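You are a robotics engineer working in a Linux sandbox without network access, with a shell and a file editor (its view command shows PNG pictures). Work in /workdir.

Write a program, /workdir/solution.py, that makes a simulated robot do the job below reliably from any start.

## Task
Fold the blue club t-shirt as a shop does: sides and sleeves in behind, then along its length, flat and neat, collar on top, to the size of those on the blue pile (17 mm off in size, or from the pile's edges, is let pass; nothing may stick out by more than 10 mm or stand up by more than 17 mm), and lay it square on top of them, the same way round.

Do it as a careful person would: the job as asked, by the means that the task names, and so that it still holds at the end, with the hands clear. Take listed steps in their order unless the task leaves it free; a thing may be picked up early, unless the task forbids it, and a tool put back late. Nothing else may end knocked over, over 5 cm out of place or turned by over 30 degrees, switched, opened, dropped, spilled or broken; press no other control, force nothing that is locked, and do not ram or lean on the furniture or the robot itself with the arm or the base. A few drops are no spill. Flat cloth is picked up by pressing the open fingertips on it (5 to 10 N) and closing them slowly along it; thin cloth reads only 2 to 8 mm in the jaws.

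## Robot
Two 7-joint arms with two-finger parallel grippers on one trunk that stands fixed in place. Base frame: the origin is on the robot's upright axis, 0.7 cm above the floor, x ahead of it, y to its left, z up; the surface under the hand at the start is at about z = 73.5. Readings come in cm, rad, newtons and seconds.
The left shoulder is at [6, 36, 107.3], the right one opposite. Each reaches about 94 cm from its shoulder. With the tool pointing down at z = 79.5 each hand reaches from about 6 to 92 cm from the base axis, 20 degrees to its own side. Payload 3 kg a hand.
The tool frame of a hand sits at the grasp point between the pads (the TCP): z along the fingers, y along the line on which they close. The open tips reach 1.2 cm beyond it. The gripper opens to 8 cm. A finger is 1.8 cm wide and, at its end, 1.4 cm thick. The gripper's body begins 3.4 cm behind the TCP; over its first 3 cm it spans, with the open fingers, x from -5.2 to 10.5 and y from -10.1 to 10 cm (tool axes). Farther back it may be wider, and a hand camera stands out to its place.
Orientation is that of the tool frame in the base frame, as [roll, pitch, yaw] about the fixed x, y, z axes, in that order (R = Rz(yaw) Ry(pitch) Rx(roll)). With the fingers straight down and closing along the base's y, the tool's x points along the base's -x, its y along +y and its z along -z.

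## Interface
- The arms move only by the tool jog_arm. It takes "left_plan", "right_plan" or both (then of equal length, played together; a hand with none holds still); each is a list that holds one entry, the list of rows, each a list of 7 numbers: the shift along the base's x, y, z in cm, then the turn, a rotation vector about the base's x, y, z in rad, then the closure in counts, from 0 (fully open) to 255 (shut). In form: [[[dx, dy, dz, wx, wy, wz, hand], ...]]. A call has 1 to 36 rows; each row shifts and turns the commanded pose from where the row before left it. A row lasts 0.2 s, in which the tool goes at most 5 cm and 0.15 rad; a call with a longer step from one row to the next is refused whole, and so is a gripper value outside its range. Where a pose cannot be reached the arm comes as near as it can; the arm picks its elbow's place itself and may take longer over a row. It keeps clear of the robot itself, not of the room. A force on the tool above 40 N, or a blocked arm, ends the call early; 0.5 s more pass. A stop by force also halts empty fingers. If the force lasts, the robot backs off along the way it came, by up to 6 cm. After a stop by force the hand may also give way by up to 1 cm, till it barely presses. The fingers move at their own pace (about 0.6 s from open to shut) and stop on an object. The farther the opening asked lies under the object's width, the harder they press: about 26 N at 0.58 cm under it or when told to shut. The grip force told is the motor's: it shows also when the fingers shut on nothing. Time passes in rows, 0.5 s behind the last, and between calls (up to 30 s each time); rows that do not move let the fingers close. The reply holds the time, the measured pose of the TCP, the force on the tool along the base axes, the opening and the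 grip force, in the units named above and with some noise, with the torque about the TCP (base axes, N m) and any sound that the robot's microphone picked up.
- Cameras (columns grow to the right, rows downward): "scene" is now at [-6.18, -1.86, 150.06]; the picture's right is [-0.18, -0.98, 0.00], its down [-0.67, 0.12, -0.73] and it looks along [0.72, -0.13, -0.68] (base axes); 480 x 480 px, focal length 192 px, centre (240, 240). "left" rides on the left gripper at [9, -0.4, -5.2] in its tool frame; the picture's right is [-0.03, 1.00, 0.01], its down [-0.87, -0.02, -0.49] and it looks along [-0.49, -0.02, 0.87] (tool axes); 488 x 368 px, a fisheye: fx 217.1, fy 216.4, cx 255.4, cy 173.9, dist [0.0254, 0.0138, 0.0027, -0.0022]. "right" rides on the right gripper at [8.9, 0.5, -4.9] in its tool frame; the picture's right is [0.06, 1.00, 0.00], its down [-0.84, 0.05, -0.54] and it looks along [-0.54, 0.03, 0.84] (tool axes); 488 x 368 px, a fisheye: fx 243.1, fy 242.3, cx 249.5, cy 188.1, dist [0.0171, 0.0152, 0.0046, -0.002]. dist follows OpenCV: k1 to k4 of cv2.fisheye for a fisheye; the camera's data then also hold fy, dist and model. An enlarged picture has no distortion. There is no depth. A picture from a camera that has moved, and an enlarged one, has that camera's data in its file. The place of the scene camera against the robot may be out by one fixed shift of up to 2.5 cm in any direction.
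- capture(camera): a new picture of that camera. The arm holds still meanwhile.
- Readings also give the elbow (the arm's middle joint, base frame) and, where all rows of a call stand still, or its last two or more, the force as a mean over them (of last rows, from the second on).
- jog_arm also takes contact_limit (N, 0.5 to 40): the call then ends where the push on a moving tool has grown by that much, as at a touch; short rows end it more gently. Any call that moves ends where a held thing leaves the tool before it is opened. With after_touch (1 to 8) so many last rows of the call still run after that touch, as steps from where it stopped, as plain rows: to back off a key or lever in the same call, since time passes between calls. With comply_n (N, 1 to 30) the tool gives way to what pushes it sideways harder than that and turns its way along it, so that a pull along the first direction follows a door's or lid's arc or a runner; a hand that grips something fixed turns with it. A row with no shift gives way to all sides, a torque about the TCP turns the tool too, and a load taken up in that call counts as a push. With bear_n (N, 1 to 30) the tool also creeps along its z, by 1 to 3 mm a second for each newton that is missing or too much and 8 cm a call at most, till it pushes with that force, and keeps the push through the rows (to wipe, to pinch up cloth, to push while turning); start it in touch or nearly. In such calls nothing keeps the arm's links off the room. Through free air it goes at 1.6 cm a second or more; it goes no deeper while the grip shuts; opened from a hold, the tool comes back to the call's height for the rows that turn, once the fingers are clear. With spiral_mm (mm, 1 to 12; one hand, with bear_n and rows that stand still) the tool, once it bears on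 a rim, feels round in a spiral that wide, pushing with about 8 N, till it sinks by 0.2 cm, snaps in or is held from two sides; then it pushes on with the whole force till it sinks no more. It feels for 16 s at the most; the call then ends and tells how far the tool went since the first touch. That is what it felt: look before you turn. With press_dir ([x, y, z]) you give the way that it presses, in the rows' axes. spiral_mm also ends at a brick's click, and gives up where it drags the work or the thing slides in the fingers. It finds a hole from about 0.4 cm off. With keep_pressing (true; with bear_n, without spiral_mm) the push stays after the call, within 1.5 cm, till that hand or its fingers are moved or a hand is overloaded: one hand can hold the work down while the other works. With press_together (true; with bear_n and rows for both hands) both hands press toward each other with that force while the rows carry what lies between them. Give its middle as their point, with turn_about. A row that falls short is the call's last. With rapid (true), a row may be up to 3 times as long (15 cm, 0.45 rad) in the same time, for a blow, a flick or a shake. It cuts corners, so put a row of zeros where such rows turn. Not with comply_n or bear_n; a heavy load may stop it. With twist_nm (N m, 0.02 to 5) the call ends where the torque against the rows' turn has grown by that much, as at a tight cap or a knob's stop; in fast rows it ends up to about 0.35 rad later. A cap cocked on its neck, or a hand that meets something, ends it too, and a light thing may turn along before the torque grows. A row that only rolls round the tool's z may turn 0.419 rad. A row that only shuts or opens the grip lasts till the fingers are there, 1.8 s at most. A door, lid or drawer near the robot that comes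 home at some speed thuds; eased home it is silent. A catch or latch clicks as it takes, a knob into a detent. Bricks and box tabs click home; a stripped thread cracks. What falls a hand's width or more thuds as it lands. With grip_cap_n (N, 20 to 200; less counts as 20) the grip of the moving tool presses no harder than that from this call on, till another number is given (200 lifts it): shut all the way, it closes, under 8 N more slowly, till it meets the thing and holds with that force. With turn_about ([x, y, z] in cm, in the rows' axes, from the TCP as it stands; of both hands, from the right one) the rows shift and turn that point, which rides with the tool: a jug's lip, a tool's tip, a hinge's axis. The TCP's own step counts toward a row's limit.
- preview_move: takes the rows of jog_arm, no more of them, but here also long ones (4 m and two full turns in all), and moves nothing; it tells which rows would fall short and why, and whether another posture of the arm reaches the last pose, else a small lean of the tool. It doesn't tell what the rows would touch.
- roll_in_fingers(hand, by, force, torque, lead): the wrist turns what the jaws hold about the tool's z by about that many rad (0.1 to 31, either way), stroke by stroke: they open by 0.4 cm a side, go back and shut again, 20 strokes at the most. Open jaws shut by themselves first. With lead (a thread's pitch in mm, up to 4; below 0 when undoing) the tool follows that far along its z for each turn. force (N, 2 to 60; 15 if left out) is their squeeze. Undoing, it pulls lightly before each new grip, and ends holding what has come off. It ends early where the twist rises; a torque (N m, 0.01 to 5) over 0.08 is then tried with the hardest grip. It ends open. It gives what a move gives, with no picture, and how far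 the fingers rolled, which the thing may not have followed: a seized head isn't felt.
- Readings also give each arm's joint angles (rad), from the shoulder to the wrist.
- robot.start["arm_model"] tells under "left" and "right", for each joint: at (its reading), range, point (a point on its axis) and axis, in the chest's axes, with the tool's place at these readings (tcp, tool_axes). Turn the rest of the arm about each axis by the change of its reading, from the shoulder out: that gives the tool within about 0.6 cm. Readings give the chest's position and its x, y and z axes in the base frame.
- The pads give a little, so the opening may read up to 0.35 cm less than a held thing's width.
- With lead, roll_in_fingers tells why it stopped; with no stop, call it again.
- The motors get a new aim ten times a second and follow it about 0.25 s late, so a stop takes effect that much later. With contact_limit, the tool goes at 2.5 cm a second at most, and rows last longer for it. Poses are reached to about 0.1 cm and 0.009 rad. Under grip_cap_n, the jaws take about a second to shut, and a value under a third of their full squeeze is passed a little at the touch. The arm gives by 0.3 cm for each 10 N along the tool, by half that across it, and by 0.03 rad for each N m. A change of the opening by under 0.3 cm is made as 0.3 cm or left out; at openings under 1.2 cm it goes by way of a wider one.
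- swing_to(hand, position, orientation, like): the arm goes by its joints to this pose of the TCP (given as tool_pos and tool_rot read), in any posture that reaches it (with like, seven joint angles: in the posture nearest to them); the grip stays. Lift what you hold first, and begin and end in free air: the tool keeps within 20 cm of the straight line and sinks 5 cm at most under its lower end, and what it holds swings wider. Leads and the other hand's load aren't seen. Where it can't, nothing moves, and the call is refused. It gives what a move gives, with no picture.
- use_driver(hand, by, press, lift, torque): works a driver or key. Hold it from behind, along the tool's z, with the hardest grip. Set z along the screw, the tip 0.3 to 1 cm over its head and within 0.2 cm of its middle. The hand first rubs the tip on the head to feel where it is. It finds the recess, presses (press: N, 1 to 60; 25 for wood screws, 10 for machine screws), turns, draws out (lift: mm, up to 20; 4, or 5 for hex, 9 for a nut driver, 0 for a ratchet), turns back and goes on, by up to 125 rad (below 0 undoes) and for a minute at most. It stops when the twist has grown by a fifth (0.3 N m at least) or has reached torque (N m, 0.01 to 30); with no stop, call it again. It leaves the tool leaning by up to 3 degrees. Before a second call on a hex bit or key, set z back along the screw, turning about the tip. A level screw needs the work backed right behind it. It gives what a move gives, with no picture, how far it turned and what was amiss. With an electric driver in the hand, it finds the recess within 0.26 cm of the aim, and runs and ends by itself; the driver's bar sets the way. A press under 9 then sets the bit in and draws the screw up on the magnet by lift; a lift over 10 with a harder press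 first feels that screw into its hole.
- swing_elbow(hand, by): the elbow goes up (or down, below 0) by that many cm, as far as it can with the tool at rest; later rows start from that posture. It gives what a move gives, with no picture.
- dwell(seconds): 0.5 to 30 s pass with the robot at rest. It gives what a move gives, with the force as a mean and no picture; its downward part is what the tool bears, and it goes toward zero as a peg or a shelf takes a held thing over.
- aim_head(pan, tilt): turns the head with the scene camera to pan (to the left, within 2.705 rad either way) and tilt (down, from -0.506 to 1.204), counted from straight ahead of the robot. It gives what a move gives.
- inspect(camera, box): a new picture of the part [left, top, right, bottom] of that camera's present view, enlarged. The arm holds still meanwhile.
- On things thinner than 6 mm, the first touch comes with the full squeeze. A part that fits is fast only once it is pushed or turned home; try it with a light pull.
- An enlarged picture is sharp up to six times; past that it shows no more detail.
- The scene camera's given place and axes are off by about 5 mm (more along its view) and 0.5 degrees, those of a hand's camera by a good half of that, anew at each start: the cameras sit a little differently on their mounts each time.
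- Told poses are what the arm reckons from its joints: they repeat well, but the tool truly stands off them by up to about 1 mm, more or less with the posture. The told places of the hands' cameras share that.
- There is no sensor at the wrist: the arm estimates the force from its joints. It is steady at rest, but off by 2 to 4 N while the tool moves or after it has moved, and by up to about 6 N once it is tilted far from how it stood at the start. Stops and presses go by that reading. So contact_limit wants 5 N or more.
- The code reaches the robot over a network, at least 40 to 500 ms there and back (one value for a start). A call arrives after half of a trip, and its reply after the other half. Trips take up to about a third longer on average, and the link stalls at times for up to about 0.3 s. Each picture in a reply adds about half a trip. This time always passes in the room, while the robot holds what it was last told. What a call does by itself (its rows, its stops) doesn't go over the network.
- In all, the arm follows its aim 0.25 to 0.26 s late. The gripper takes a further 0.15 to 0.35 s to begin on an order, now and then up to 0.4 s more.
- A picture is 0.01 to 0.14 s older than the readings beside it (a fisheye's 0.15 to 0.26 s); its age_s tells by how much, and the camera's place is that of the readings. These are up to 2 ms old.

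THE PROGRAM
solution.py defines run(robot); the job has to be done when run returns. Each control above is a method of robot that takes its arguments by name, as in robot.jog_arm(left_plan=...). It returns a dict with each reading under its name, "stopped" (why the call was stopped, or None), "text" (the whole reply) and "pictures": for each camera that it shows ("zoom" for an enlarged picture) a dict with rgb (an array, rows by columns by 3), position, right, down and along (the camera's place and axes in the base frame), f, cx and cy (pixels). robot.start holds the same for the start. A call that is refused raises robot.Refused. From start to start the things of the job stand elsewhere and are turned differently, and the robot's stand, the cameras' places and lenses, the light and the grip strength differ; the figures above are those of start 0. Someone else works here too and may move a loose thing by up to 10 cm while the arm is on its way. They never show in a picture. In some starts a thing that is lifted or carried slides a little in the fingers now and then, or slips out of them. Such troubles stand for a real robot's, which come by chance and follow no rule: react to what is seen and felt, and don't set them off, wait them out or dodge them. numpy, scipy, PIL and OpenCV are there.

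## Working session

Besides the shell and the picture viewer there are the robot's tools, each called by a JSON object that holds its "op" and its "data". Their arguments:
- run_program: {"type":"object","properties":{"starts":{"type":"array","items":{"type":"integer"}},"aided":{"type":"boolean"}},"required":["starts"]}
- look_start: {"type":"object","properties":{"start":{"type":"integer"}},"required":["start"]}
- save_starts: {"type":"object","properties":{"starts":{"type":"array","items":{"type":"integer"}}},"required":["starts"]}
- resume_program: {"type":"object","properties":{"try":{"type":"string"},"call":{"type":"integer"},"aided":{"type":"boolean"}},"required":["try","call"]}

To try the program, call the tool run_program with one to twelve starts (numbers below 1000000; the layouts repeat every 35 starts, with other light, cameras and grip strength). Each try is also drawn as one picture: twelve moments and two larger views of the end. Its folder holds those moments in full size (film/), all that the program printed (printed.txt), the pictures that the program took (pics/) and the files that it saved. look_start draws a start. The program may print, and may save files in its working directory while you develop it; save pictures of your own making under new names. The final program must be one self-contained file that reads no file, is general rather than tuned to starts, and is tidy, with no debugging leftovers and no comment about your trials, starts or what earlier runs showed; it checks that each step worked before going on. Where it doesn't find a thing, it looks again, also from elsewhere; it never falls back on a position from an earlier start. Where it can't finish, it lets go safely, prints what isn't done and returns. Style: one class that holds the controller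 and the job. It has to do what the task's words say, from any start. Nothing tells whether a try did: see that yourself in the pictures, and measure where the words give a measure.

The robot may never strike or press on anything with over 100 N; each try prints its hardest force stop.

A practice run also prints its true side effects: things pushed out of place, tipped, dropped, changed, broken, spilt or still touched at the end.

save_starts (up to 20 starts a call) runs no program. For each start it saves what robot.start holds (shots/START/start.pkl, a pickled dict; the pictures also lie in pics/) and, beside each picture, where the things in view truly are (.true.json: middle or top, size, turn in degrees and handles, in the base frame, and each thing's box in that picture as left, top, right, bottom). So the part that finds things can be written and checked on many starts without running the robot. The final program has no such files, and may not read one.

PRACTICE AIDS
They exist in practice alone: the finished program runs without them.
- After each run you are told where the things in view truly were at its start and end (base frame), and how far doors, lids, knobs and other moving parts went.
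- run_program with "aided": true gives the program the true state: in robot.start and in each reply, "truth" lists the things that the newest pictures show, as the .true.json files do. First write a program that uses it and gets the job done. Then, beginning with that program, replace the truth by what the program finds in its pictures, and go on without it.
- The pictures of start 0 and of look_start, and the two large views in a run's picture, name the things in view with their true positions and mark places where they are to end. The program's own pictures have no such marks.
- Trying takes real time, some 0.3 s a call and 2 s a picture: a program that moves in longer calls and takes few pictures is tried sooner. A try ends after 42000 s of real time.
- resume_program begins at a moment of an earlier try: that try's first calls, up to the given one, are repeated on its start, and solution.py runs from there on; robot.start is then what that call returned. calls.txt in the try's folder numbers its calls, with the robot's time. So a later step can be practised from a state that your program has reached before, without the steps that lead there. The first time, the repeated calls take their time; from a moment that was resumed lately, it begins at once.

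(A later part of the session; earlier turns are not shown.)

View /tmp/m.png

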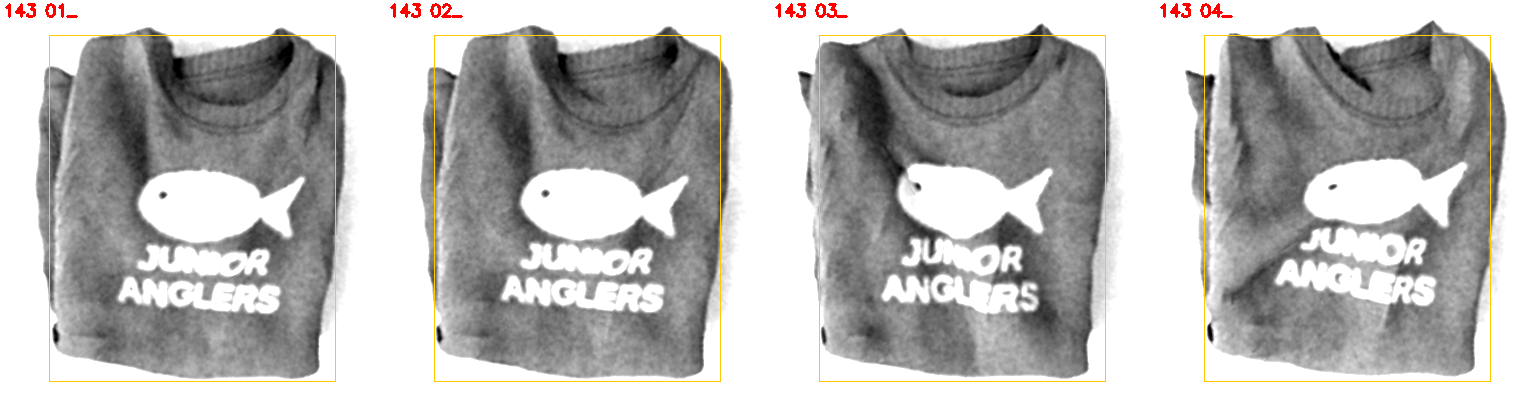

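```bash
cd /workdir; sed -n 1,480p dev/main.py
```

```text
"""Folds the club t-shirt as a shop does and lays it on the pile.

Lengths are in cm and angles in rad. A pose is [x, y, height over the table,
yaw, lean x, lean y], where the lean is the way the fingers point off the
vertical. On a piece of cloth, v runs from its near end along it, u to its left.
"""
from contextlib import suppress
from itertools import combinations, cycle
from types import SimpleNamespace

import cv2
import numpy as np
from scipy import ndimage, stats
from scipy.spatial.transform import Rotation

HANDS = ("left", "right")
SIDE = {"left": 1, "right": -1}
OTHER = {"left": "right", "right": "left"}
SHOULDER = {hand: np.array([6.0, 36.0 * SIDE[hand], 107.3]) for hand in HANDS}
FINGERS_DOWN = Rotation.from_matrix(np.diag([-1.0, 1.0, -1.0]))
FINGER_TIP = 1.2                    # beyond the TCP
WRIST_BACK, WRIST_OFFSET = 20.7, 8.8
WRIST_NEAREST, WRIST_FARTHEST = 24.5, 70.8
WRIST_RANGE = 2.7                   # of the yaw, either way
EASY_REACH = 77.0                   # how far ahead both hands still work upright
FULL_REACH = 85.5                   # how far from its shoulder a leaning hand works on the table
MOST_LEAN = 0.8                     # at which the forearm still clears the table
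ROUGH_TABLE_Z = 73.5
MOST_ROWS = 36                      # in one call

SCALE = 5                           # pixels per cm in the plan views
PLAN_CORNER = np.array([10.0, -80.0])
PLAN = PLAN_CORNER + np.dstack(np.meshgrid(np.arange(105 * SCALE), np.arange(160 * SCALE))) / SCALE

# The rough cut of the shirt as u, v: hem, armpit, cuff, sleeve's tip, shoulder, collar, neck.
HALF_CUT = np.array([[15.5, 0], [15.5, 25], [19, 24.5], [24, 33], [15, 39.5], [5, 43.5], [0, 42.4]])
CUT = np.vstack([HALF_CUT, HALF_CUT[::-1] * [-1, 1]])
CORNERS = {"hem": CUT[[0, -1]], "sleeves": CUT[[3, -4]]}

HEM_SPAN = 27.5                     # between the hands that hold the hem's corners
FLAT = 0.7                          # the height of the spread shirt
TOLERANCE = 1.7                     # in size, and from the pile's edges
NARROWER = np.array([0.2, 2.4])     # than the pile, at the sleeves and at the hem
FOLD_LOSS = np.array([1.8, 0.7])    # width that the bend and the pinch take up there
GIVE = 0.9                          # how far pinched cloth gives before the folded shirt follows
STROKES = [(0, 14), (0, 17), (0, 10)]
PATS = [(0, 17), (0, 12), (0, 7), (0, 2), (3, 2), (3, 8), (3, 15), (-3, 15), (-3, 8), (-3, 2)]


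def unit(vector):
    return np.asarray(vector, float) / (np.linalg.norm(vector) + 1e-12)


def heading(angle):
    return np.array([np.cos(angle), np.sin(angle)])


def bearing(vector):
    return np.arctan2(vector[1], vector[0])


def left_of(vector):
    return np.array([-vector[1], vector[0]])


def wrap(angle):
    return (angle + np.pi) % (2 * np.pi) - np.pi


def disc(radius):
    return cv2.getStructuringElement(cv2.MORPH_ELLIPSE, (2 * round(radius * SCALE) + 1,) * 2)


def blurred(plan, radius):
    return cv2.GaussianBlur(plan, (0, 0), radius * SCALE)


class ShirtFolder:
    """The controller and the job. A step that has not worked raises RuntimeError."""

    def __init__(self, robot):
        self.robot = robot
        self.state = dict(robot.start)
        self.closure = {hand: 0 for hand in HANDS}
        self.table = ROUGH_TABLE_Z
        self.camera_shift = 0.0     # of the right hand's camera, along its view
        self.view_lean = None       # of the right hand, when its camera looks down
        self.ahead = None           # square to the table's near edge
        self.near = None            # the near edge, along `ahead`
        self.mat = None             # where the free table ends on the left
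        self.origin = None          # where the middle of the spread shirt's hem belongs
        self.pile = None
        self.shirt_at = None
        self.misses = 0             # pinches in a row that caught nothing
        self.picks = 0              # how often the shirt was taken up by one tip
        self.lays = []              # since then: +1 where the hanging side was laid away, else -1

    # ------------------------------------------------------------------ motion

    def call(self, name, **arguments):
        try:
            reply = getattr(self.robot, name)(**arguments)
        except self.robot.Refused as refusal:
            raise RuntimeError(f"{name} was refused: {refusal}") from refusal
        self.state.update(reply)
        return reply

    def tool(self, hand):
        return (np.array(self.state[f"{hand}_tool_pos"], float),
                Rotation.from_euler("xyz", self.state[f"{hand}_tool_rot"]))

    @staticmethod
    def easy_yaw(hand, xy):
        """The yaw in the middle of the wrist's range."""
        return bearing(np.asarray(xy)[:2] - SHOULDER[hand][:2]) - SIDE[hand] * np.pi / 4

    def pose(self, hand, xy, height, camera, lean=(0, 0)):
        """The pose with the hand's camera on the side `camera`, as far as the wrist turns."""
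        middle = self.easy_yaw(hand, xy)
        yaw = middle + np.clip(wrap(bearing(camera) + np.pi - middle), -WRIST_RANGE, WRIST_RANGE)
        return np.array([*xy, height, yaw, *lean], float)

    def now(self, hand):
        position, rotation = self.tool(hand)
        fingers = rotation.apply([0, 0, 1])
        lean = unit(fingers[:2]) * np.arccos(np.clip(-fingers[2], -1, 1))
        camera = (Rotation.from_rotvec([lean[1], -lean[0], 0]).inv() * rotation).apply([1, 0, 0])
        model = self.state["arm_model"][hand]
        wrist = self.state[f"{hand}_joint angles"][6] - np.mean(model["range"][6])
        rough = self.easy_yaw(hand, position) + SIDE[hand] * wrist
        yaw = rough + wrap(bearing(-camera) - rough)
        return np.array([*position[:2], position[2] - self.table, yaw, *lean])

    @staticmethod
    def rotation(pose):
        return (Rotation.from_rotvec([pose[5], -pose[4], 0])
                * Rotation.from_rotvec([0, 0, pose[3]]) * FINGERS_DOWN)

    def stretch(self, hand, pose):
        """How far the wrist is from the shoulder."""
        fingers = self.rotation(pose).apply([0, 0, 1])
        wrist = pose[:3] + [0, 0, self.table] - WRIST_BACK * fingers - SHOULDER[hand]
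        return np.hypot(wrist @ fingers, np.linalg.norm(np.cross(wrist, fingers)) - WRIST_OFFSET)

    def reaches(self, hand, pose):
        return WRIST_NEAREST < self.stretch(hand, pose) < WRIST_FARTHEST

    def leant(self, hand, pose, way=None):
        """The pose, leaning as much as the reach demands: along the arm, unless a way is given."""
        way = unit(pose[:2] - SHOULDER[hand][:2]) if way is None else way
        for extra in np.arange(0, 0.86, 0.02) * np.sign(self.stretch(hand, pose) - WRIST_NEAREST):
            leaning = pose + [0, 0, 0, 0, *(extra * way)]
            if self.reaches(hand, leaning) or (pose[2] < 20 and np.linalg.norm(leaning[4:]) > MOST_LEAN):
                break
        return leaning

    def frame(self, hand, pose):
        """The position and the rotation that stand for a pose."""
        pose = self.leant(hand, pose)
        return pose[:3] + [0, 0, self.table], self.rotation(pose)

    def grip(self, hand, xy, camera):
        """A pose on flat cloth. It leans only about the closing line, so that both tips touch."""
        pose = self.pose(hand, xy, 1.8, camera)
        if self.reaches(hand, pose):
            return pose
        outward = bearing(xy - SHOULDER[hand][:2])
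        for freedom in (0.8, 0.5, 0.25, 0):
            way = heading(outward + np.clip(wrap(bearing(camera) - outward), -freedom, freedom))
            pose = self.leant(hand, self.pose(hand, xy, 1.8, way), way)
            if np.linalg.norm(pose[4:]) < 0.4:
                break
        return pose

    def rows(self, waypoints, step, coarseness=1):
        """The rows that take the hands through waypoints, each a dict of poses by hand."""
        hands = list(waypoints[0])
        last = {hand: self.now(hand) for hand in hands}
        frames = [[self.tool(hand) for hand in hands]]
        for goal in waypoints:
            change = {hand: goal[hand] - last[hand] for hand in hands}
            parts = self.parts(change.values(), step * coarseness, 0.14 * coarseness)
            frames += [[self.frame(hand, last[hand] + change[hand] * (part + 1) / parts)
                        for hand in hands] for part in range(parts)]
            last = goal
        rows = {hand: [] for hand in hands}
        for before, after in zip(frames, frames[1:]):
            change = [np.r_[b[0] - a[0], (b[1] * a[1].inv()).as_rotvec()]
                      for a, b in zip(before, after)]
            parts = self.parts(change, 4.99 * coarseness, 0.149 * coarseness)
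            for hand, shift in zip(hands, change):
                rows[hand] += [[*(shift / parts), self.closure[hand]]] * parts
        return rows

    @staticmethod
    def plans(rows, first=0):
        return {f"{hand}_plan": [np.array(plan[first:first + MOST_ROWS], float).tolist()]
                for hand, plan in rows.items()}

    def feasible(self, *waypoints):
        """Whether the arms would get through the waypoints without falling short."""
        reply = self.call("preview_move", **self.plans(self.rows(waypoints, 4.8, 6)))
        return "fall short" not in reply["text"]

    def move(self, *waypoints, step=4.8, **options):
        """Takes the hands through waypoints, and tells whether a touch ended the move."""
        holding = self.holding()
        stopped = self.play(self.rows(waypoints, step), **options)
        if not all(self.holds(hand) for hand in holding):
            raise RuntimeError("the cloth slipped out of the fingers")
        if stopped and "contact_limit" not in options:
            raise RuntimeError(f"the arm was stopped: {stopped}")
        return stopped

    @staticmethod
    def parts(changes, step, turn):
        """Into how many rows these changes of pose have to be cut."""
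        return int(np.ceil(max(max(np.linalg.norm(change[:3]) / step,
                                   np.linalg.norm(change[3:]) / turn, 1) for change in changes)))

    def play(self, rows, **options):
        """Sends rows to the arms, and tells why they were stopped, if they were."""
        for first in range(0, len(next(iter(rows.values()))), MOST_ROWS):
            reply = self.call("jog_arm", **self.plans(rows, first), **options)
            if "out of reach" in reply["text"]:
                raise RuntimeError("a pose was out of reach")
            if reply["stopped"]:
                return reply["stopped"]
        return None

    def set_opening(self, hands, opening):
        """Sets the opening for the rows that follow."""
        for hand in hands:
            self.closure[hand] = round(255 * (1 - opening / 8))

    def stand(self, hands, rows=1, **options):
        return self.play({hand: [[0] * 6 + [self.closure[hand]]] * rows for hand in hands}, **options)

    def holds(self, hand):
        return self.closure[hand] == 255 and self.state[f"{hand}_gripper_width"] > 0.08

    def holding(self):
        return [hand for hand in HANDS if self.holds(hand)]

    def spot(self, ahead, left):
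        """A place in the working area."""
        return self.origin + ahead * self.ahead + left * left_of(self.ahead)

    def leftward(self, point):
        """How far a point lies to the left of the working area's middle."""
        return (point - self.origin) @ left_of(self.ahead)

    def rest_pose(self, hand):
        """Out of the other hand's way; on the right no farther out than the pile."""
        ahead = (SHOULDER[hand][:2] - self.origin) @ self.ahead + 52
        side = 36 if hand == "left" else max(-36, self.leftward(self.pile.centre) + 3)
        return self.pose(hand, self.spot(ahead, side), 30, SIDE[hand] * left_of(self.ahead))

    def rest(self, hands=HANDS):
        self.travel({hand: self.rest_pose(hand) for hand in hands})

    def travel(self, goal):
        """Takes empty hands through free air, in legs so short that the elbows stay upright."""
        start = self.lifted(0, goal)
        legs = 1 + int(max(abs(goal[hand][3] - start[hand][3]) for hand in goal) / 0.9)
        for share in np.linspace(0, 1, legs + 1)[1:]:
            leg = {hand: start[hand] + share * (goal[hand] - start[hand]) for hand in goal}
            try:
                self.move(leg)
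            except RuntimeError:
                self.raise_elbows(leg)
                self.move(leg)
            self.raise_elbows(leg)

    def raise_elbows(self, hands):
        """Brings arms that have drifted sideways back upright, clear of the wall and each other."""
        for hand in hands:
            position, rotation = self.tool(hand)
            wrist = position - WRIST_BACK * rotation.apply([0, 0, 1]) - SHOULDER[hand]
            elbow = self.state[f"{hand}_elbow"] - SHOULDER[hand]
            joints = np.array(self.state[f"{hand}_joint angles"])
            if np.abs(joints[[2, 4]]).max() > 1.3 or abs(elbow[:2] @ left_of(unit(wrist[:2]))) > 4:
                joints[[0, 1, 2, 4]] = -SIDE[hand] * bearing(wrist), joints[1] * np.cos(joints[2]), 0, 0
                with suppress(RuntimeError):
                    self.call("swing_to", hand=hand, position=position.tolist(), like=joints.tolist(),
                              orientation=list(self.state[f"{hand}_tool_rot"]))

    @staticmethod
    def raised(poses, *heights):
        """The poses higher up: all by one height, or each by its own."""
        return {hand: pose + [0, 0, by, 0, 0, 0] for (hand, pose), by in zip(poses.items(), cycle(heights))}

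    def lifted(self, by, hands=HANDS):
        return self.raised({hand: self.now(hand) for hand in hands}, by)

    def press(self, grips, opening, view, force):
        """Sets the fingertips on the cloth at the given poses, if it still lies as in `view`."""
        self.set_opening(grips, opening)
        if view is not None:
            self.move(self.raised(grips, 9, 4))
            hand = next(iter(grips))
            close = self.plan_view(self.picture(hand))
            around = close.seen & (np.linalg.norm(PLAN - grips[hand][:2], axis=2) < 6)
            if np.mean(close.cloth[around] != view.cloth[around]) > 0.25:
                raise RuntimeError("the shirt was moved")
        self.move(self.raised(grips, 9, 4), *(self.raised(grips, by) for by in (2, 0.7, 0)))
        self.stand(grips, rows=5, bear_n=force)

    def pinch(self, grips, opening, view=None, force=6, **while_closing):
        self.press(grips, opening, view, force)
        self.set_opening(grips, 0)
        for _ in range(3):
            if not self.stand(grips, **while_closing):
                break
        if not all(self.holds(hand) for hand in grips):
            self.misses += 1
            self.release(grips, opening, rise=5)
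            raise RuntimeError("the pinch caught no cloth")
        self.misses = 0

    def inset(self, usual):
        """How far inside the outline to pinch: deeper after a miss."""
        return usual + 0.6 * (self.misses % 4)

    def release(self, hands, opening=3.3, drift=(0, 0), rise=8.5):
        """Opens the fingers and draws them up out of the cloth."""
        self.set_opening(hands, opening)
        with suppress(RuntimeError):
            self.stand(hands)
        with suppress(RuntimeError):
            self.move({hand: self.now(hand) + [*drift, 4, 0, 0, 0] for hand in hands},
                      {hand: self.now(hand) + [*drift, rise, 0, 0, 0] for hand in hands})

    def let_go(self):
        """Lowers whatever is still held onto the working area and frees the hands."""
        holder = self.holding()[-1:]
        idle = [hand for hand in HANDS if hand not in holder]
        self.release(idle)
        self.rest(idle)
        for hand in holder:
            pose = self.now(hand)
            with suppress(RuntimeError):
                self.move({hand: np.r_[self.spot(20, 0), max(pose[2], 8), pose[3], 0, 0]},
                          {hand: np.r_[self.spot(20, 12 * SIDE[hand]), 5, pose[3], 0, 0]})
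            self.release([hand])
            self.rest([hand])

    # ------------------------------------------------------------------ vision

    def picture(self, camera):
        """A picture once the arms have settled, with each pixel's blueness against the room's grey."""
        self.call("dwell", seconds=0.7)
        shot = dict(self.call("capture", camera=camera)["pictures"][camera])
        colour = cv2.GaussianBlur(shot["rgb"].astype(np.float32), (0, 0), 0.7) + 6
        blueness = np.log(colour[..., 2] / colour[..., 0])
        lit = colour.sum(axis=2) > 50
        greyish = lit & (blueness < np.percentile(blueness[lit], 25) + 0.3)
        shot["blueness"] = np.where(lit, blueness - np.median(blueness[greyish]), 0)
        shot["brightness"] = np.log(colour.sum(axis=2))
        if camera in HANDS:
            shot["gripper"] = (*self.tool(camera), self.state[f"{camera}_gripper_width"])
        if camera == "right":
            shot["position"] = shot["position"] + self.camera_shift * np.asarray(shot["along"])
        return shot

    @staticmethod
    def segment(shot, points):
        """What a picture shows on a grid of points in space."""
        rays = points - shot["position"]
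        x, y, z = (rays @ shot[axis] for axis in ("right", "down", "along"))
        if shot.get("model") == "fisheye":
            radius = np.hypot(x, y) + 1e-9
            angle = np.arctan2(radius, z)
            gain = angle * np.polyval([*shot["dist"][::-1], 1], angle ** 2) / radius
        else:
            gain = 1 / np.maximum(z, 1e-3)
        column = (shot["cx"] + shot["f"] * x * gain).astype(np.float32)
        row = (shot["cy"] + shot.get("fy", shot["f"]) * y * gain).astype(np.float32)
        rows, columns = shot["blueness"].shape
        seen = (z > 0) & (column > 0) & (column < columns - 1) & (row > 0) & (row < rows - 1)
        if "gripper" in shot:
            position, rotation, opening = shot["gripper"]
            eye, ways = rotation.inv().apply(shot["position"] - position), rays @ rotation.as_matrix()
            at_fingers = eye + ways * (eye[0] - 1) / np.maximum(-ways[..., :1], 1e-3)
            in_gap = np.abs(at_fingers[..., 1]) < opening / 2 - 0.7
            seen &= at_fingers[..., 2] > np.where(in_gap, -FINGER_TIP, FINGER_TIP)
        blueness = cv2.remap(shot["blueness"], column, row, cv2.INTER_LINEAR) * seen
        blue = cv2.morphologyEx(np.uint8(blueness > 0.36), cv2.MORPH_CLOSE, disc(0.6))
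        cloth = ndimage.binary_fill_holes(blue)
        emblem = cv2.morphologyEx(np.uint8(cloth & (blueness < 0.12)), cv2.MORPH_OPEN, disc(0.4))
        return SimpleNamespace(seen=seen, blueness=blueness, cloth=cloth, emblem=emblem > 0,
                               brightness=cv2.remap(shot["brightness"], column, row, cv2.INTER_LINEAR))

    def plan_view(self, shot, height=FLAT):
        """The picture as a plan of what lies at this height over the free table."""
        view = self.segment(shot, np.dstack([PLAN, np.full(PLAN.shape[:2], self.table + height)]))
        if self.mat is not None:
            view.cloth &= PLAN @ left_of(self.ahead) < self.mat
            view.emblem &= view.cloth
        return view

    def choose_view_lean(self, shot):
        """Leans the right hand so that its camera sees well beyond the place under it."""
        tilt = np.arccos(shot["along"] @ shot["gripper"][1].apply([0, 0, 1]))
        self.view_lean = max(0.4, 0.53 + tilt - shot["cy"] / shot["fy"])

    def picture_from_above(self, xy, height, shift=(0, 0), turn=None):
        """A picture by the right hand's camera from above a place, or shifted in the camera's axes.

        The camera is turned to the right of the arm's line: the more the nearer the place is,
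        which keeps the elbow from going back toward the wall.
        """
        arm = xy - SHOULDER["right"][:2]
        camera = heading(bearing(arm) - (turn or np.interp(np.linalg.norm(arm), [52, 68], [2.4, 0.6])))
        xy = xy + (shift[0] - 6.3) * camera + shift[1] * left_of(camera)
        goal = {"right": self.pose("right", xy, height, camera, self.view_lean * camera)}
        self.set_opening(["right"], 8)
        if self.origin is not None:
            goal["left"] = self.rest_pose("left")
        self.travel(goal)
        return self.picture("right")

    def relief(self, centre, lowest, highest):
        """A picture from above a place, and a plan of the cloth's heights around it.

        Each height is the one at which three pictures agree best on the cloth's grain.
        """
        shots = [self.picture_from_above(centre, 27, shift) for shift in ((-4, 6), (-4, -5), (0, 0))]
        window = ndimage.find_objects(np.int8(np.abs(PLAN - centre).max(axis=2) < 17))[0]
        levels, agreement, cloth = np.arange(lowest, highest, 0.1), [], []
        for level in levels:
            grid = np.insert(PLAN[window], 2, self.table + level, axis=2)
            views = [self.segment(shot, grid) for shot in shots]
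            grains = [view.brightness - blurred(view.brightness, 0.4) for view in views]
            grains = np.array([grain / np.sqrt(blurred(grain ** 2, 0.4) + 1e-5) for grain in grains])
            shared = (grains * np.roll(grains, 1, axis=0)).sum(axis=0)
            agreement.append(blurred(shared, 0.8) + 0.4 * blurred(shared, 2.4))
            cloth.append(np.all([view.cloth for view in views], axis=0))
        best = ndimage.median_filter(np.argmax(agreement, axis=0), 7)
        heights = np.zeros(PLAN.shape[:2])
        heights[window] = levels[best] * np.take_along_axis(np.array(cloth), best[None], 0)[0]
        return shots[-1], cv2.morphologyEx(heights, cv2.MORPH_OPEN, disc(0.4))

    @staticmethod
    def height_at(heights, place, radius=4):
        return np.median(heights[np.linalg.norm(PLAN - place, axis=2) < radius])

    @staticmethod
    def patches(mask, least):
        """The connected parts of a mask with at least this area, the largest first."""
        labels, _ = ndimage.label(mask)
        areas = np.bincount(labels.ravel())[1:] / SCALE ** 2
        return [labels == index + 1 for index in np.argsort(-areas) if areas[index] >= least]

    @staticmethod
    def tips(mask, radius, bluntest=0.4):
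        """The corners of an outline, the sharpest first, each with its outward direction."""
        outline = max(cv2.findContours(mask.astype(np.uint8), cv2.RETR_EXTERNAL,
                                       cv2.CHAIN_APPROX_NONE)[0], key=len)[:, 0]
        fill = cv2.filter2D(mask.astype(np.float32), -1, disc(radius) / disc(radius).sum())
        fill = fill[outline[:, 1], outline[:, 0]]
        inside, found = PLAN[mask], []
        for index in np.argsort(fill):
            point = PLAN_CORNER + outline[index] / SCALE
            if found and fill[index] > bluntest:
                break
            if all(np.linalg.norm(point - tip.point) > 4 for tip in found):
                around = inside[np.linalg.norm(inside - point, axis=1) < radius]
                found.append(SimpleNamespace(point=point, out=unit(point - around.mean(axis=0))))
        return found

    @staticmethod
    def sample(mask, points):
        column, row = np.moveaxis((points - PLAN_CORNER) * SCALE, -1, 0)
        return ndimage.map_coordinates(mask.astype(np.float32), [row, column], order=0)

    def borders(self, mask, centre, axis, stations):
        """How far the cloth goes to the left and to the right of stations on a line."""
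        ticks = np.arange(0, 32, 0.1)
        reaches = []
```

```bash
cd /workdir; sed -n 480,930p dev/main.py
```

```text
        reaches = []
        for side in (1, -1):
            cloth = self.sample(mask, centre + np.asarray(stations, float)[:, None, None] * axis
                                + side * ticks[:, None] * left_of(axis))
            reaches.append(np.cumprod(cloth, axis=1).sum(axis=1) * 0.1 - 0.05)
        return dict(zip(HANDS, reaches))

    def measure(self, mask, centre, axis):
        """Place, direction and size of a piece of cloth whose sides are straight up to the armpits."""
        for _ in range(3):
            back, front = self.borders(mask, centre, left_of(axis), np.linspace(-6, 6, 25)).values()
            back, front = np.median(back), np.percentile(front, 90)
            stations = np.linspace(2 - back, min(front - 3.5, 23 - back), 40)
            left, right = self.borders(mask, centre, axis, stations).values()
            slope = stats.theilslopes((left - right) / 2, stations)[0]
            offset = np.median((left - right) / 2 - slope * stations)
            centre = centre + offset * left_of(axis)
            axis = unit(axis + slope * left_of(axis))
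            centre = centre + (front - back) / 2 * axis
        length = back + front
        return SimpleNamespace(mask=mask, centre=centre, axis=axis, foot=centre - length / 2 * axis,
                               length=length, width=np.median(left + right),
                               middle=PLAN[mask].mean(axis=0))

    @staticmethod
    def place(piece, u, v):
        return piece.foot + u * left_of(piece.axis) + v * piece.axis

    def ends(self, piece, stations):
        """v of the near and of the far outline of a piece at these u."""
        back, front = self.borders(piece.mask, piece.centre, left_of(piece.axis), stations).values()
        return piece.length / 2 - back, piece.length / 2 + front

    def middle_line(self, piece, stations):
        """u of the middle between a piece's sides at these v."""
        left, right = self.borders(piece.mask, piece.foot, piece.axis, stations).values()
        return np.median(left - right) / 2

    @staticmethod
    def extreme(piece, u, v, inset=0.0):
        """The piece's outermost point in the direction (u, v), moved inward by `inset`."""
        way = unit(u * left_of(piece.axis) + v * piece.axis)
        points = PLAN[piece.mask]
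        return points[points @ way > (points @ way).max() - 0.2].mean(axis=0) - inset * way

    # ---------------------------------------------------------------- the room

    def survey(self):
        """Finds the table's height and edges, the pile and the shirt, and a place to work."""
        self.call("aim_head", pan=0.0, tilt=0.8)
        for x, lean in ((47, -0.25), (47, -0.5), (58, -0.35)):
            self.move({hand: self.pose(hand, [x, 23 * SIDE[hand]], 33, [-1, 0], [lean, 0])
                       for hand in HANDS})
            shots = [self.picture(camera) for camera in ("right", "left", "scene")]
            if self.find_edges(shots):
                break
        else:
            raise RuntimeError("the table's edges were not found")
        self.touch_table(shots)
        self.find_edges(shots)
        self.choose_view_lean(shots[0])
        self.find_pile(shots)
        self.choose_origin()
        self.shirt_at = self.spot(20, 0)

    def choose_origin(self):
        """Puts the working area before the robot, between the mat and the pile."""
        pile, leftward = self.pile, left_of(self.ahead)
        pile_edge = pile.centre @ leftward + (abs(pile.axis @ leftward) * pile.length
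                                              + abs(pile.axis @ self.ahead) * pile.width) / 2
        before_robot = -max(self.near + 21, 58) * self.ahead[1]
        side = min(max(min(before_robot, self.mat - 31), pile_edge + 28), self.mat - 28)
        hem = max(self.near + 1.5, (38.5 - side * leftward[0]) / self.ahead[0])
        self.origin = hem * self.ahead + side * leftward

    def find_edges(self, shots):
        """Finds the table's wooden edges: the near one, and the one beside the mat on the left."""
        wood, seen = np.zeros(PLAN.shape[:2]), np.zeros(PLAN.shape[:2], bool)
        for shot in shots:
            view = self.plan_view(shot, 0)
            new = view.seen & ~seen & (np.abs(PLAN[..., 1] - shot["position"][1]) < shot["position"][2] - self.table)
            browner = cv2.morphologyEx(np.minimum(view.blueness, 0), cv2.MORPH_BLACKHAT, disc(2.4))
            wood[new], seen = np.clip((browner[new] - 0.04) / 0.14, 0, 1), seen | new
        found, best = (wood > 0) & (np.abs(PLAN[..., 1]) < 50), 0
        for angle in np.radians(np.arange(-25, 25, 0.25)):
            counts = np.histogram(PLAN[found] @ heading(angle), 250, (15, 65), weights=wood[found])[0]
            line = -ndimage.gaussian_laplace(counts, 2)
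            if line.max() > best:
                best, self.ahead, self.near = line.max(), heading(angle), 15.5 + 0.2 * line.argmax()
        if best < 10:
            return False
        along, across = PLAN @ self.ahead - self.near, PLAN @ left_of(self.ahead)
        top = (along > 2) & (along < 18) & seen
        wood, across = wood[top], across[top]
        for border in np.arange(0, 62, 0.5):
            strip = np.abs(across - border) < 0.5
            if strip.any() and wood[strip].mean() > 0.5:
                self.mat = border
                return True
        return False

    def touch_table(self, shots):
        """Feels the table's height with the left hand, on a bare spot."""
        cloth = np.any([self.plan_view(shot).cloth for shot in shots], axis=0)
        along, across = PLAN @ self.ahead, PLAN @ left_of(self.ahead)
        room = np.minimum(ndimage.distance_transform_edt(~cloth) / SCALE, self.mat + 4 - across)
        arm = np.linalg.norm(PLAN - SHOULDER["left"][:2], axis=2)
        room[(along < self.near + 4) | (arm < 39) | (arm > 52) | (np.abs(PLAN[..., 1] - 23) > 15)] = 0
        spot = PLAN[np.unravel_index(room.argmax(), room.shape)]
        over, low, under = ({"left": self.pose("left", spot, height, [-1, 0])}
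                            for height in (30, 4.8, -2))
        self.move(over, low)
        if not self.move(under, step=0.14, contact_limit=6):
            raise RuntimeError("the table was not felt")
        self.table = self.tool("left")[0][2] - FINGER_TIP
        self.move(over, {"left": self.pose("left", [56, 46], 30, [0, 1])})

    def emblems(self, view):
        """The printed fishes in a view: each one's middle and the way to its collar."""
        found = []
        for patch in self.patches(view.emblem, 12):
            centre = PLAN[patch].mean(axis=0)
            spread, axes = np.linalg.eigh(np.cov(PLAN[patch].T))
            if spread[1] > 16 or not 2 < spread[1] / spread[0] < 12:
                continue
            axis = axes[:, 0]
            v, u = (PLAN - centre) @ axis, (PLAN - centre) @ left_of(axis)
            beside = (np.abs(u) < 4) & (np.abs(v) > 2.8) & (np.abs(v) < 7)
            if view.cloth[beside].mean() > 0.95:
                lettering_ahead = (view.blueness[beside & (v > 0)].mean()
                                   < view.blueness[beside & (v < 0)].mean())
                found.append((centre, -axis if lettering_ahead else axis))
        return found

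    def emblem_near(self, shot, height, place):
        return min(self.emblems(self.plan_view(shot, height)), default=None,
                   key=lambda emblem: np.linalg.norm(emblem[0] - place))

    def find_pile(self, shots):
        """Finds the pile by its emblem."""
        views = [self.plan_view(shot, 4) for shot in shots]
        guesses = [centre for view in views for centre, _ in self.emblems(view)]
        guesses += sorted((PLAN[patch].mean(axis=0) for view in views
                           for patch in self.patches(view.cloth, 40)), key=lambda place: place[1])
        for guess in guesses:
            emblem = self.emblem_near(self.picture_from_above(guess, 36), 4, guess)
            if emblem is not None:
                shot, heights = self.relief(emblem[0], 0, 10)
                self.pile = self.folded_shirt(shot, self.height_at(heights, emblem[0]), emblem[0])
            if self.pile is not None:
                return
        raise RuntimeError("the pile was not found")

    def folded_shirt(self, shot, height, near):
        """Measures the folded shirt whose emblem lies at this height, nearest to a place."""
        found = self.emblem_near(shot, height, near)
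        if found is None:
            return None
        emblem, axis = found
        labels, _ = ndimage.label(self.plan_view(shot, height - 0.7).cloth)
        piece = self.measure(labels == self.sample(labels, emblem[None])[0], emblem, axis)
        piece.emblem, piece.emblem_axis, piece.height = emblem, axis, height
        return piece if 12 < piece.width < 24 and 16 < piece.length < 30 else None

    def look_at_pile(self):
        """Measures the pile anew, as it may have been moved."""
        for height in (28, 38, 28):
            above = self.pile.centre
            pile = self.folded_shirt(self.picture_from_above(above, height), self.pile.height, above)
            if pile is not None:
                self.pile = pile
                self.choose_origin()
                if np.linalg.norm(pile.centre - above) < 3:
                    return
        raise RuntimeError("the pile was not found again")

    def calibrate(self):
        """Corrects the right camera's place, and the pile's height with it, by the spread shirt."""
        shot, heights = self.relief(self.shirt_at, -2.5, 3.5)
        error = self.height_at(heights, self.shirt_at, 10) - FLAT
        self.camera_shift -= error / shot["along"][2]
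        self.pile.height -= error

    def shirt_in(self, view):
        """The largest piece of cloth that is not the pile, or None."""
        offsets = PLAN - self.pile.centre
        on_pile = ((np.abs(offsets @ self.pile.axis) < self.pile.length / 2 + 1.5)
                   & (np.abs(offsets @ left_of(self.pile.axis)) < self.pile.width / 2 + 1.5))
        beyond_pile = offsets @ left_of(self.ahead) < 0
        return next(iter(self.patches(view.cloth & ~on_pile & ~beyond_pile, 120)), None)

    def look_at_shirt(self, height=FLAT):
        """A plan view from above the shirt, clear of the left arm, and the shirt's measures in it."""
        for distance in (41, 41, 45, 48):
            aside = max(0, self.leftward(self.shirt_at) - 7) * left_of(self.ahead)
            shot = self.picture_from_above(self.shirt_at - 3.5 * self.ahead - aside, distance, turn=0.6)
            emblem = self.emblem_near(shot, self.pile.height, self.pile.emblem)
            if emblem is not None and 2.5 < np.linalg.norm(emblem[0] - self.pile.emblem) < 15:
                self.look_at_pile()
            view = self.plan_view(shot, height)
            mask = self.shirt_in(view)
            if mask is None:
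                mask = self.shirt_in(self.plan_view(self.picture("scene")))
                self.shirt_at = self.spot(20, 0) if mask is None else PLAN[mask].mean(axis=0)
                continue
            above, self.shirt_at = self.shirt_at, PLAN[mask].mean(axis=0)
            whole = view.seen[ndimage.binary_dilation(mask, iterations=2)].all()
            if (whole and np.linalg.norm(self.shirt_at - above) < 8) or distance == 48:
                return view, self.measure(mask, self.shirt_at, self.ahead)
        raise RuntimeError("the shirt was not found")

    # --------------------------------------------------------------- spreading

    def recognise(self, shirt):
        """Fits the cut, folded once across the table, to the outline.

        Gives how well it fits, the way from hem to collar, and the corners that lie open.
        """
        size, middle = 72, np.array([0, 21])
        row, column = np.mgrid[:size + 16, :size + 16] - (size + 16) / 2
        frames = [np.array([left_of(axis), axis]) for axis in
                  (heading(bearing(self.ahead) + turn) for turn in np.linspace(-0.3, 0.3, 5))]
        outlines = [self.sample(shirt.mask, shirt.middle + np.dstack([column, row]) @ frame)
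                    for frame in frames]
        best = SimpleNamespace(match=0)
        for angle in np.linspace(0, 2 * np.pi, 60, endpoint=False):
            turn = np.array([heading(angle), left_of(heading(angle))])
            whole = cv2.fillPoly(np.zeros((4 * size,) * 2, np.float32),
                                 [np.int32(4 * ((CUT - middle) @ turn + size / 2))], 1)[::4, ::4]
            for crease in range(0, 29, 2):
                line = size // 2 + crease
                folded = whole * (np.arange(size) < line)[:, None]
                flap = slice(2 * line - size, line)
                folded[flap] = np.maximum(folded[flap], whole[:line - 1:-1])
                for frame, outline in zip(frames, outlines):
                    _, shared, _, at = cv2.minMaxLoc(cv2.matchTemplate(outline, folded, cv2.TM_CCORR))
                    match = shared / (outline.sum() + folded.sum() - shared)
                    if match > best.match:
                        best = SimpleNamespace(match=match, turn=turn, crease=crease, frame=frame,
                                               shift=np.array(at) - 8, axis=turn[1] @ frame)
        tips = self.tips(shirt.mask, 4, 0.43) if best.match > 0.8 else []
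        for name, corners in CORNERS.items():
            corners = (corners - middle) @ best.turn
            corners[:, 1] = best.crease - np.abs(best.crease - corners[:, 1])
            found = []
            for corner in shirt.middle + (corners + best.shift) @ best.frame:
                found += [tip for tip in tips if np.linalg.norm(tip.point - corner) < 6][:1]
            setattr(best, name, sorted(found, key=lambda tip: -tip.point @ left_of(self.ahead)))
        return best

    def body_is_flat(self, shirt):
        """Whether the body is straight and at its full length, with the hem's corners out."""
        sides = self.borders(shirt.mask, shirt.foot, shirt.axis, np.linspace(4, 20, 17))
        missing = [(self.place(shirt, side * shirt.width / 2, 0) - self.extreme(shirt, side, -1))
                   @ unit(side * left_of(shirt.axis) - shirt.axis) for side in (1, -1)]
        drops = shirt.length - self.ends(shirt, [13, -13])[1]
        return (1.12 < shirt.length / shirt.width < 1.46 and shirt.length > 36
                and all(np.abs(side - shirt.width / 2).max() < 1.3 for side in sides.values())
                and max(missing) < 2 and drops.min() > 1.5 and drops.max() < 5.5
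                and shirt.foot @ self.ahead > self.near - 1.5)

    def sleeve_reach(self, shirt, side):
        """How far a sleeve's tip is out from the collar, in widths of the body; 0.69 is all the way."""
        tip = self.extreme(shirt, side, 0.3) - self.place(shirt, 0, shirt.length)
        return (side * tip @ left_of(shirt.axis) + 0.3 * tip @ shirt.axis) / shirt.width

    def offset(self, shirt):
        """How far the chest lies to the left of the working area's middle."""
        return self.leftward(self.place(shirt, 0, 30))

    def spread(self):
        """Works the shirt from any state till it lies flat on its face, hem toward the robot."""
        picker, laid, unrolled, tugged, setbacks = "left", False, 0, 0, 0
        for _ in range(40):
            try:
                if self.holding():
                    picker, laid, self.lays = self.holding()[-1], False, []
                    self.draw_out(picker)
                    self.pinch_far_corner(picker)
                    self.lay_hanging_side_out()
                view, shirt = self.look_at_shirt()
                sleeves = [self.sleeve_reach(shirt, side) for side in (1, -1)]
                face_up = (view.emblem & shirt.mask).sum() > 8 * SCALE ** 2
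                if self.likeness(shirt) < (0.74 if laid or self.lays[-2:] == [1, 1] else 0.82):
                    laid = False
                    self.unfold(view, shirt, OTHER[picker])
                elif face_up and shirt.foot @ self.ahead > self.near:
                    laid = False
                    self.flip(view, shirt)
                elif self.offset(shirt) > 6:
                    self.slide(view, shirt, -1)
                elif face_up or not laid or not self.body_is_flat(shirt):
                    self.lay_by_shoulders(view, shirt)
                    laid, unrolled, tugged = True, 0, 0
                elif min(sleeves) < 0.6 and sum(sleeves) > unrolled + 0.025 and not tugged:
                    self.slide(view, shirt, min(12, self.mat - 18 - self.origin @ left_of(self.ahead)))
                    unrolled = sum(sleeves)
                elif not -5 < self.offset(shirt) < 2.5:
                    self.slide(view, shirt, -1)
                    tugged = 0
                elif tugged + 0.5 < shirt.length < 1.325 * shirt.width:
                    self.tug(view, shirt)
                    tugged = shirt.length
                elif shirt.length < 1.28 * shirt.width:
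                    laid = False
                else:
                    return
                setbacks = 0
            except RuntimeError as setback:
                setbacks += 1
                if setbacks > 5:
                    raise
                print(f"Spreading goes on after a setback: {setback}.")
                if setbacks % 2:
                    self.release([hand for hand in HANDS if hand not in self.holding()[-1:]])
                else:
                    self.let_go()
        raise RuntimeError("the shirt could not be spread out")

    def likeness(self, shirt):
        """How much the outline is that of the cut, collar away; the hem may hang over the edge."""
        corners = np.array([self.place(shirt, u, v + shirt.length - CUT[:, 1].max()) for u, v in CUT])
        cut = cv2.fillPoly(np.zeros(PLAN.shape[:2]), [np.int32((corners - PLAN_CORNER) * SCALE)], 1) > 0
        on_table = PLAN @ self.ahead > self.near
        return (cut & shirt.mask)[on_table].sum() / (cut | shirt.mask)[on_table].sum()

    def unfold(self, view, shirt, hand):
        """Takes up the hem if it lies open, else the sleeves, else the side that hung free.

        Where two hands get no further, it starts afresh from one tip, with `hand`.
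        """
        if 0 < len(self.lays) < 6:
            fit = self.recognise(shirt)
            if self.take_corners(view, fit.hem, 0):
                return self.lay_away(self.draw_taut(HEM_SPAN, np.pi), np.pi)
            if self.take_corners(view, fit.sleeves, np.pi / 2):
                return self.lay_hanging_side_out()
            if len(self.lays) == 1 or shirt.mask.sum() > 700 * SCALE ** 2:
                for tips in self.neighbours(shirt, self.lays[-1] * self.ahead)[:2]:
                    if self.take_corners(view, tips, np.pi / 2):
                        lay = self.lay_toward if self.lays[-1] > 0 else self.lay_away
                        return lay(self.draw_taut(44, np.pi / 2), np.pi / 2)
        return self.pick(view, shirt, hand)

    def neighbours(self, shirt, way):
        """Pairs of a left and a right corner: first those on this side and a hem's width apart."""
        tips = sorted(self.tips(shirt.mask, 4, 0.41), key=lambda tip: -tip.point @ left_of(self.ahead))
        pairs = [(left, right) for left, right in combinations(tips, 2)
                 if np.linalg.norm(left.point - right.point) > 19]
        return sorted(pairs, key=lambda pair: abs(np.linalg.norm(pair[0].point - pair[1].point) - HEM_SPAN)
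                      - (pair[0].point + pair[1].point) @ way)

    def take_corners(self, view, tips, splay):
        """Pinches a left and a right corner, and tells whether the arms could get there.

        `splay` is how far the cameras turn outward from the robot's side.
        """
        if self.misses > 1 or len(tips) < 2 or np.linalg.norm(tips[0].point - tips[1].point) < 19:
            return False
        back = bearing(left_of(tips[0].point - tips[1].point))
        grips = {hand: self.grip(hand, tip.point - self.inset(1.6) * tip.out, heading(back - SIDE[hand] * splay))
                 for hand, tip in zip(HANDS, tips)}
        if not (all(self.in_reach(hand, grip[:2]) for hand, grip in grips.items())
                and self.feasible(self.on_own_sides(grips), grips, self.raised(grips, 12))):
            return False
        self.move(self.on_own_sides(grips))
        self.pinch(grips, 3.3, view)
        return True

    def in_reach(self, hand, point):
        return np.linalg.norm(point - SHOULDER[hand][:2]) < FULL_REACH and point @ self.ahead > self.near + 0.5

    def pick(self, view, shirt, hand):
        """Takes a tip, with `hand` if it can: the one that stands out most, and later the others."""
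        tips = sorted(self.tips(shirt.mask, 6),
                      key=lambda tip: np.mean(np.linalg.norm(PLAN[shirt.mask] - tip.point, axis=1) < 11))
        for tip in np.roll(tips, -self.picks):
            point = tip.point - self.inset(1.8) * tip.out
            for taker in (hand, OTHER[hand]):
                if self.in_reach(taker, point) and SIDE[taker] * self.leftward(point) > -12:
                    self.rest([OTHER[taker]])
                    self.raise_elbows([taker])
                    self.pinch({taker: self.grip(taker, point, tip.out) + [0, 0, 0.3, 0, 0, 0]}, 5, view)
                    self.picks += 1
                    return
        raise RuntimeError("no part of the shirt is in reach")

    def pair(self, ahead, height, span, camera):
        """Both hands side by side, no farther ahead than they reach.

        `camera` is how far their cameras turn outward from ahead.
        """
        poses = {hand: self.pose(hand, self.spot(ahead, SIDE[hand] * span / 2), height,
                                 heading(bearing(self.ahead) + SIDE[hand] * camera)) for hand in HANDS}
        while not all(self.reaches(hand, self.leant(hand, pose)) for hand, pose in poses.items()):
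            for pose in poses.values():
                pose[:2] -= 0.2 * self.ahead
        return poses

    def span(self):
        return np.linalg.norm(self.tool("left")[0] - self.tool("right")[0])

    def draw_out(self, hand):
        """Lets the shirt hang from one hand, then trails its lowest corners out on the table."""
        other, side = OTHER[hand], SIDE[hand]
        outward = side * left_of(self.ahead)
        away = self.rest_pose(other)
        watching = self.pose(other, self.spot(16, -10 * side), 24, -outward)

        def hanging(left, height):
            return self.pose(hand, self.spot(16, left * side), height, outward)

        start = self.now(hand)
        start[2] = max(start[2], 18)
        self.move({hand: start, other: away}, {hand: hanging(-12, 54), other: away})
        self.move({hand: hanging(-5, 48), other: away}, {hand: hanging(10, 37), other: away},
                  {hand: hanging(30, 22), other: watching})

    def pinch_far_corner(self, hand):
        """The free hand takes one of the farthest trailing corners.

        Behind a sleeve trail a corner of the hem and, away from the robot, the other sleeve.
        """
        other, held = OTHER[hand], self.now(hand)[:2]
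        mask = self.shirt_in(self.plan_view(self.picture(other), 0.8))
        trail = -SIDE[hand] * left_of(self.ahead)
        tips = [tip for tip in ([] if mask is None else self.tips(mask, 3, 0.44))
                if (tip.point - held) @ trail > 18 and self.in_reach(other, tip.point)]
        if not tips:
            self.let_go()
            raise RuntimeError("no trailing corner was seen")
        reach = max(np.linalg.norm(tip.point - held) for tip in tips)
        tip = max((tip for tip in tips if np.linalg.norm(tip.point - held) > reach - 5.5),
                  key=lambda tip: tip.point @ self.ahead)
        self.pinch({other: self.grip(other, tip.point - self.inset(1.1) * tip.out, tip.out + trail)}, 3.5)

    def lay_hanging_side_out(self):
        """Lets the shirt hang from both hands and lays its lower side toward the robot."""
        span = self.span() - 0.5
        self.move(self.lifted(5), *(self.pair(ahead, height, span, np.pi / 2) for ahead, height
                                    in ((14, 42), (-2, 41), (8, 34), (35, 14), (33, 4))))
        self.release(HANDS)
        self.lays.append(-1)
        self.shirt_at = self.spot(22, 0)

    def hem_corner(self, shirt, side, inset):
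        """A place to pinch at a corner of the hem, on the table even if the hem overhangs."""
        corner = self.extreme(shirt, side, -1, self.inset(inset))
        return corner + max(0, self.near + 0.8 - corner @ self.ahead) * shirt.axis

    def flip(self, view, shirt):
```

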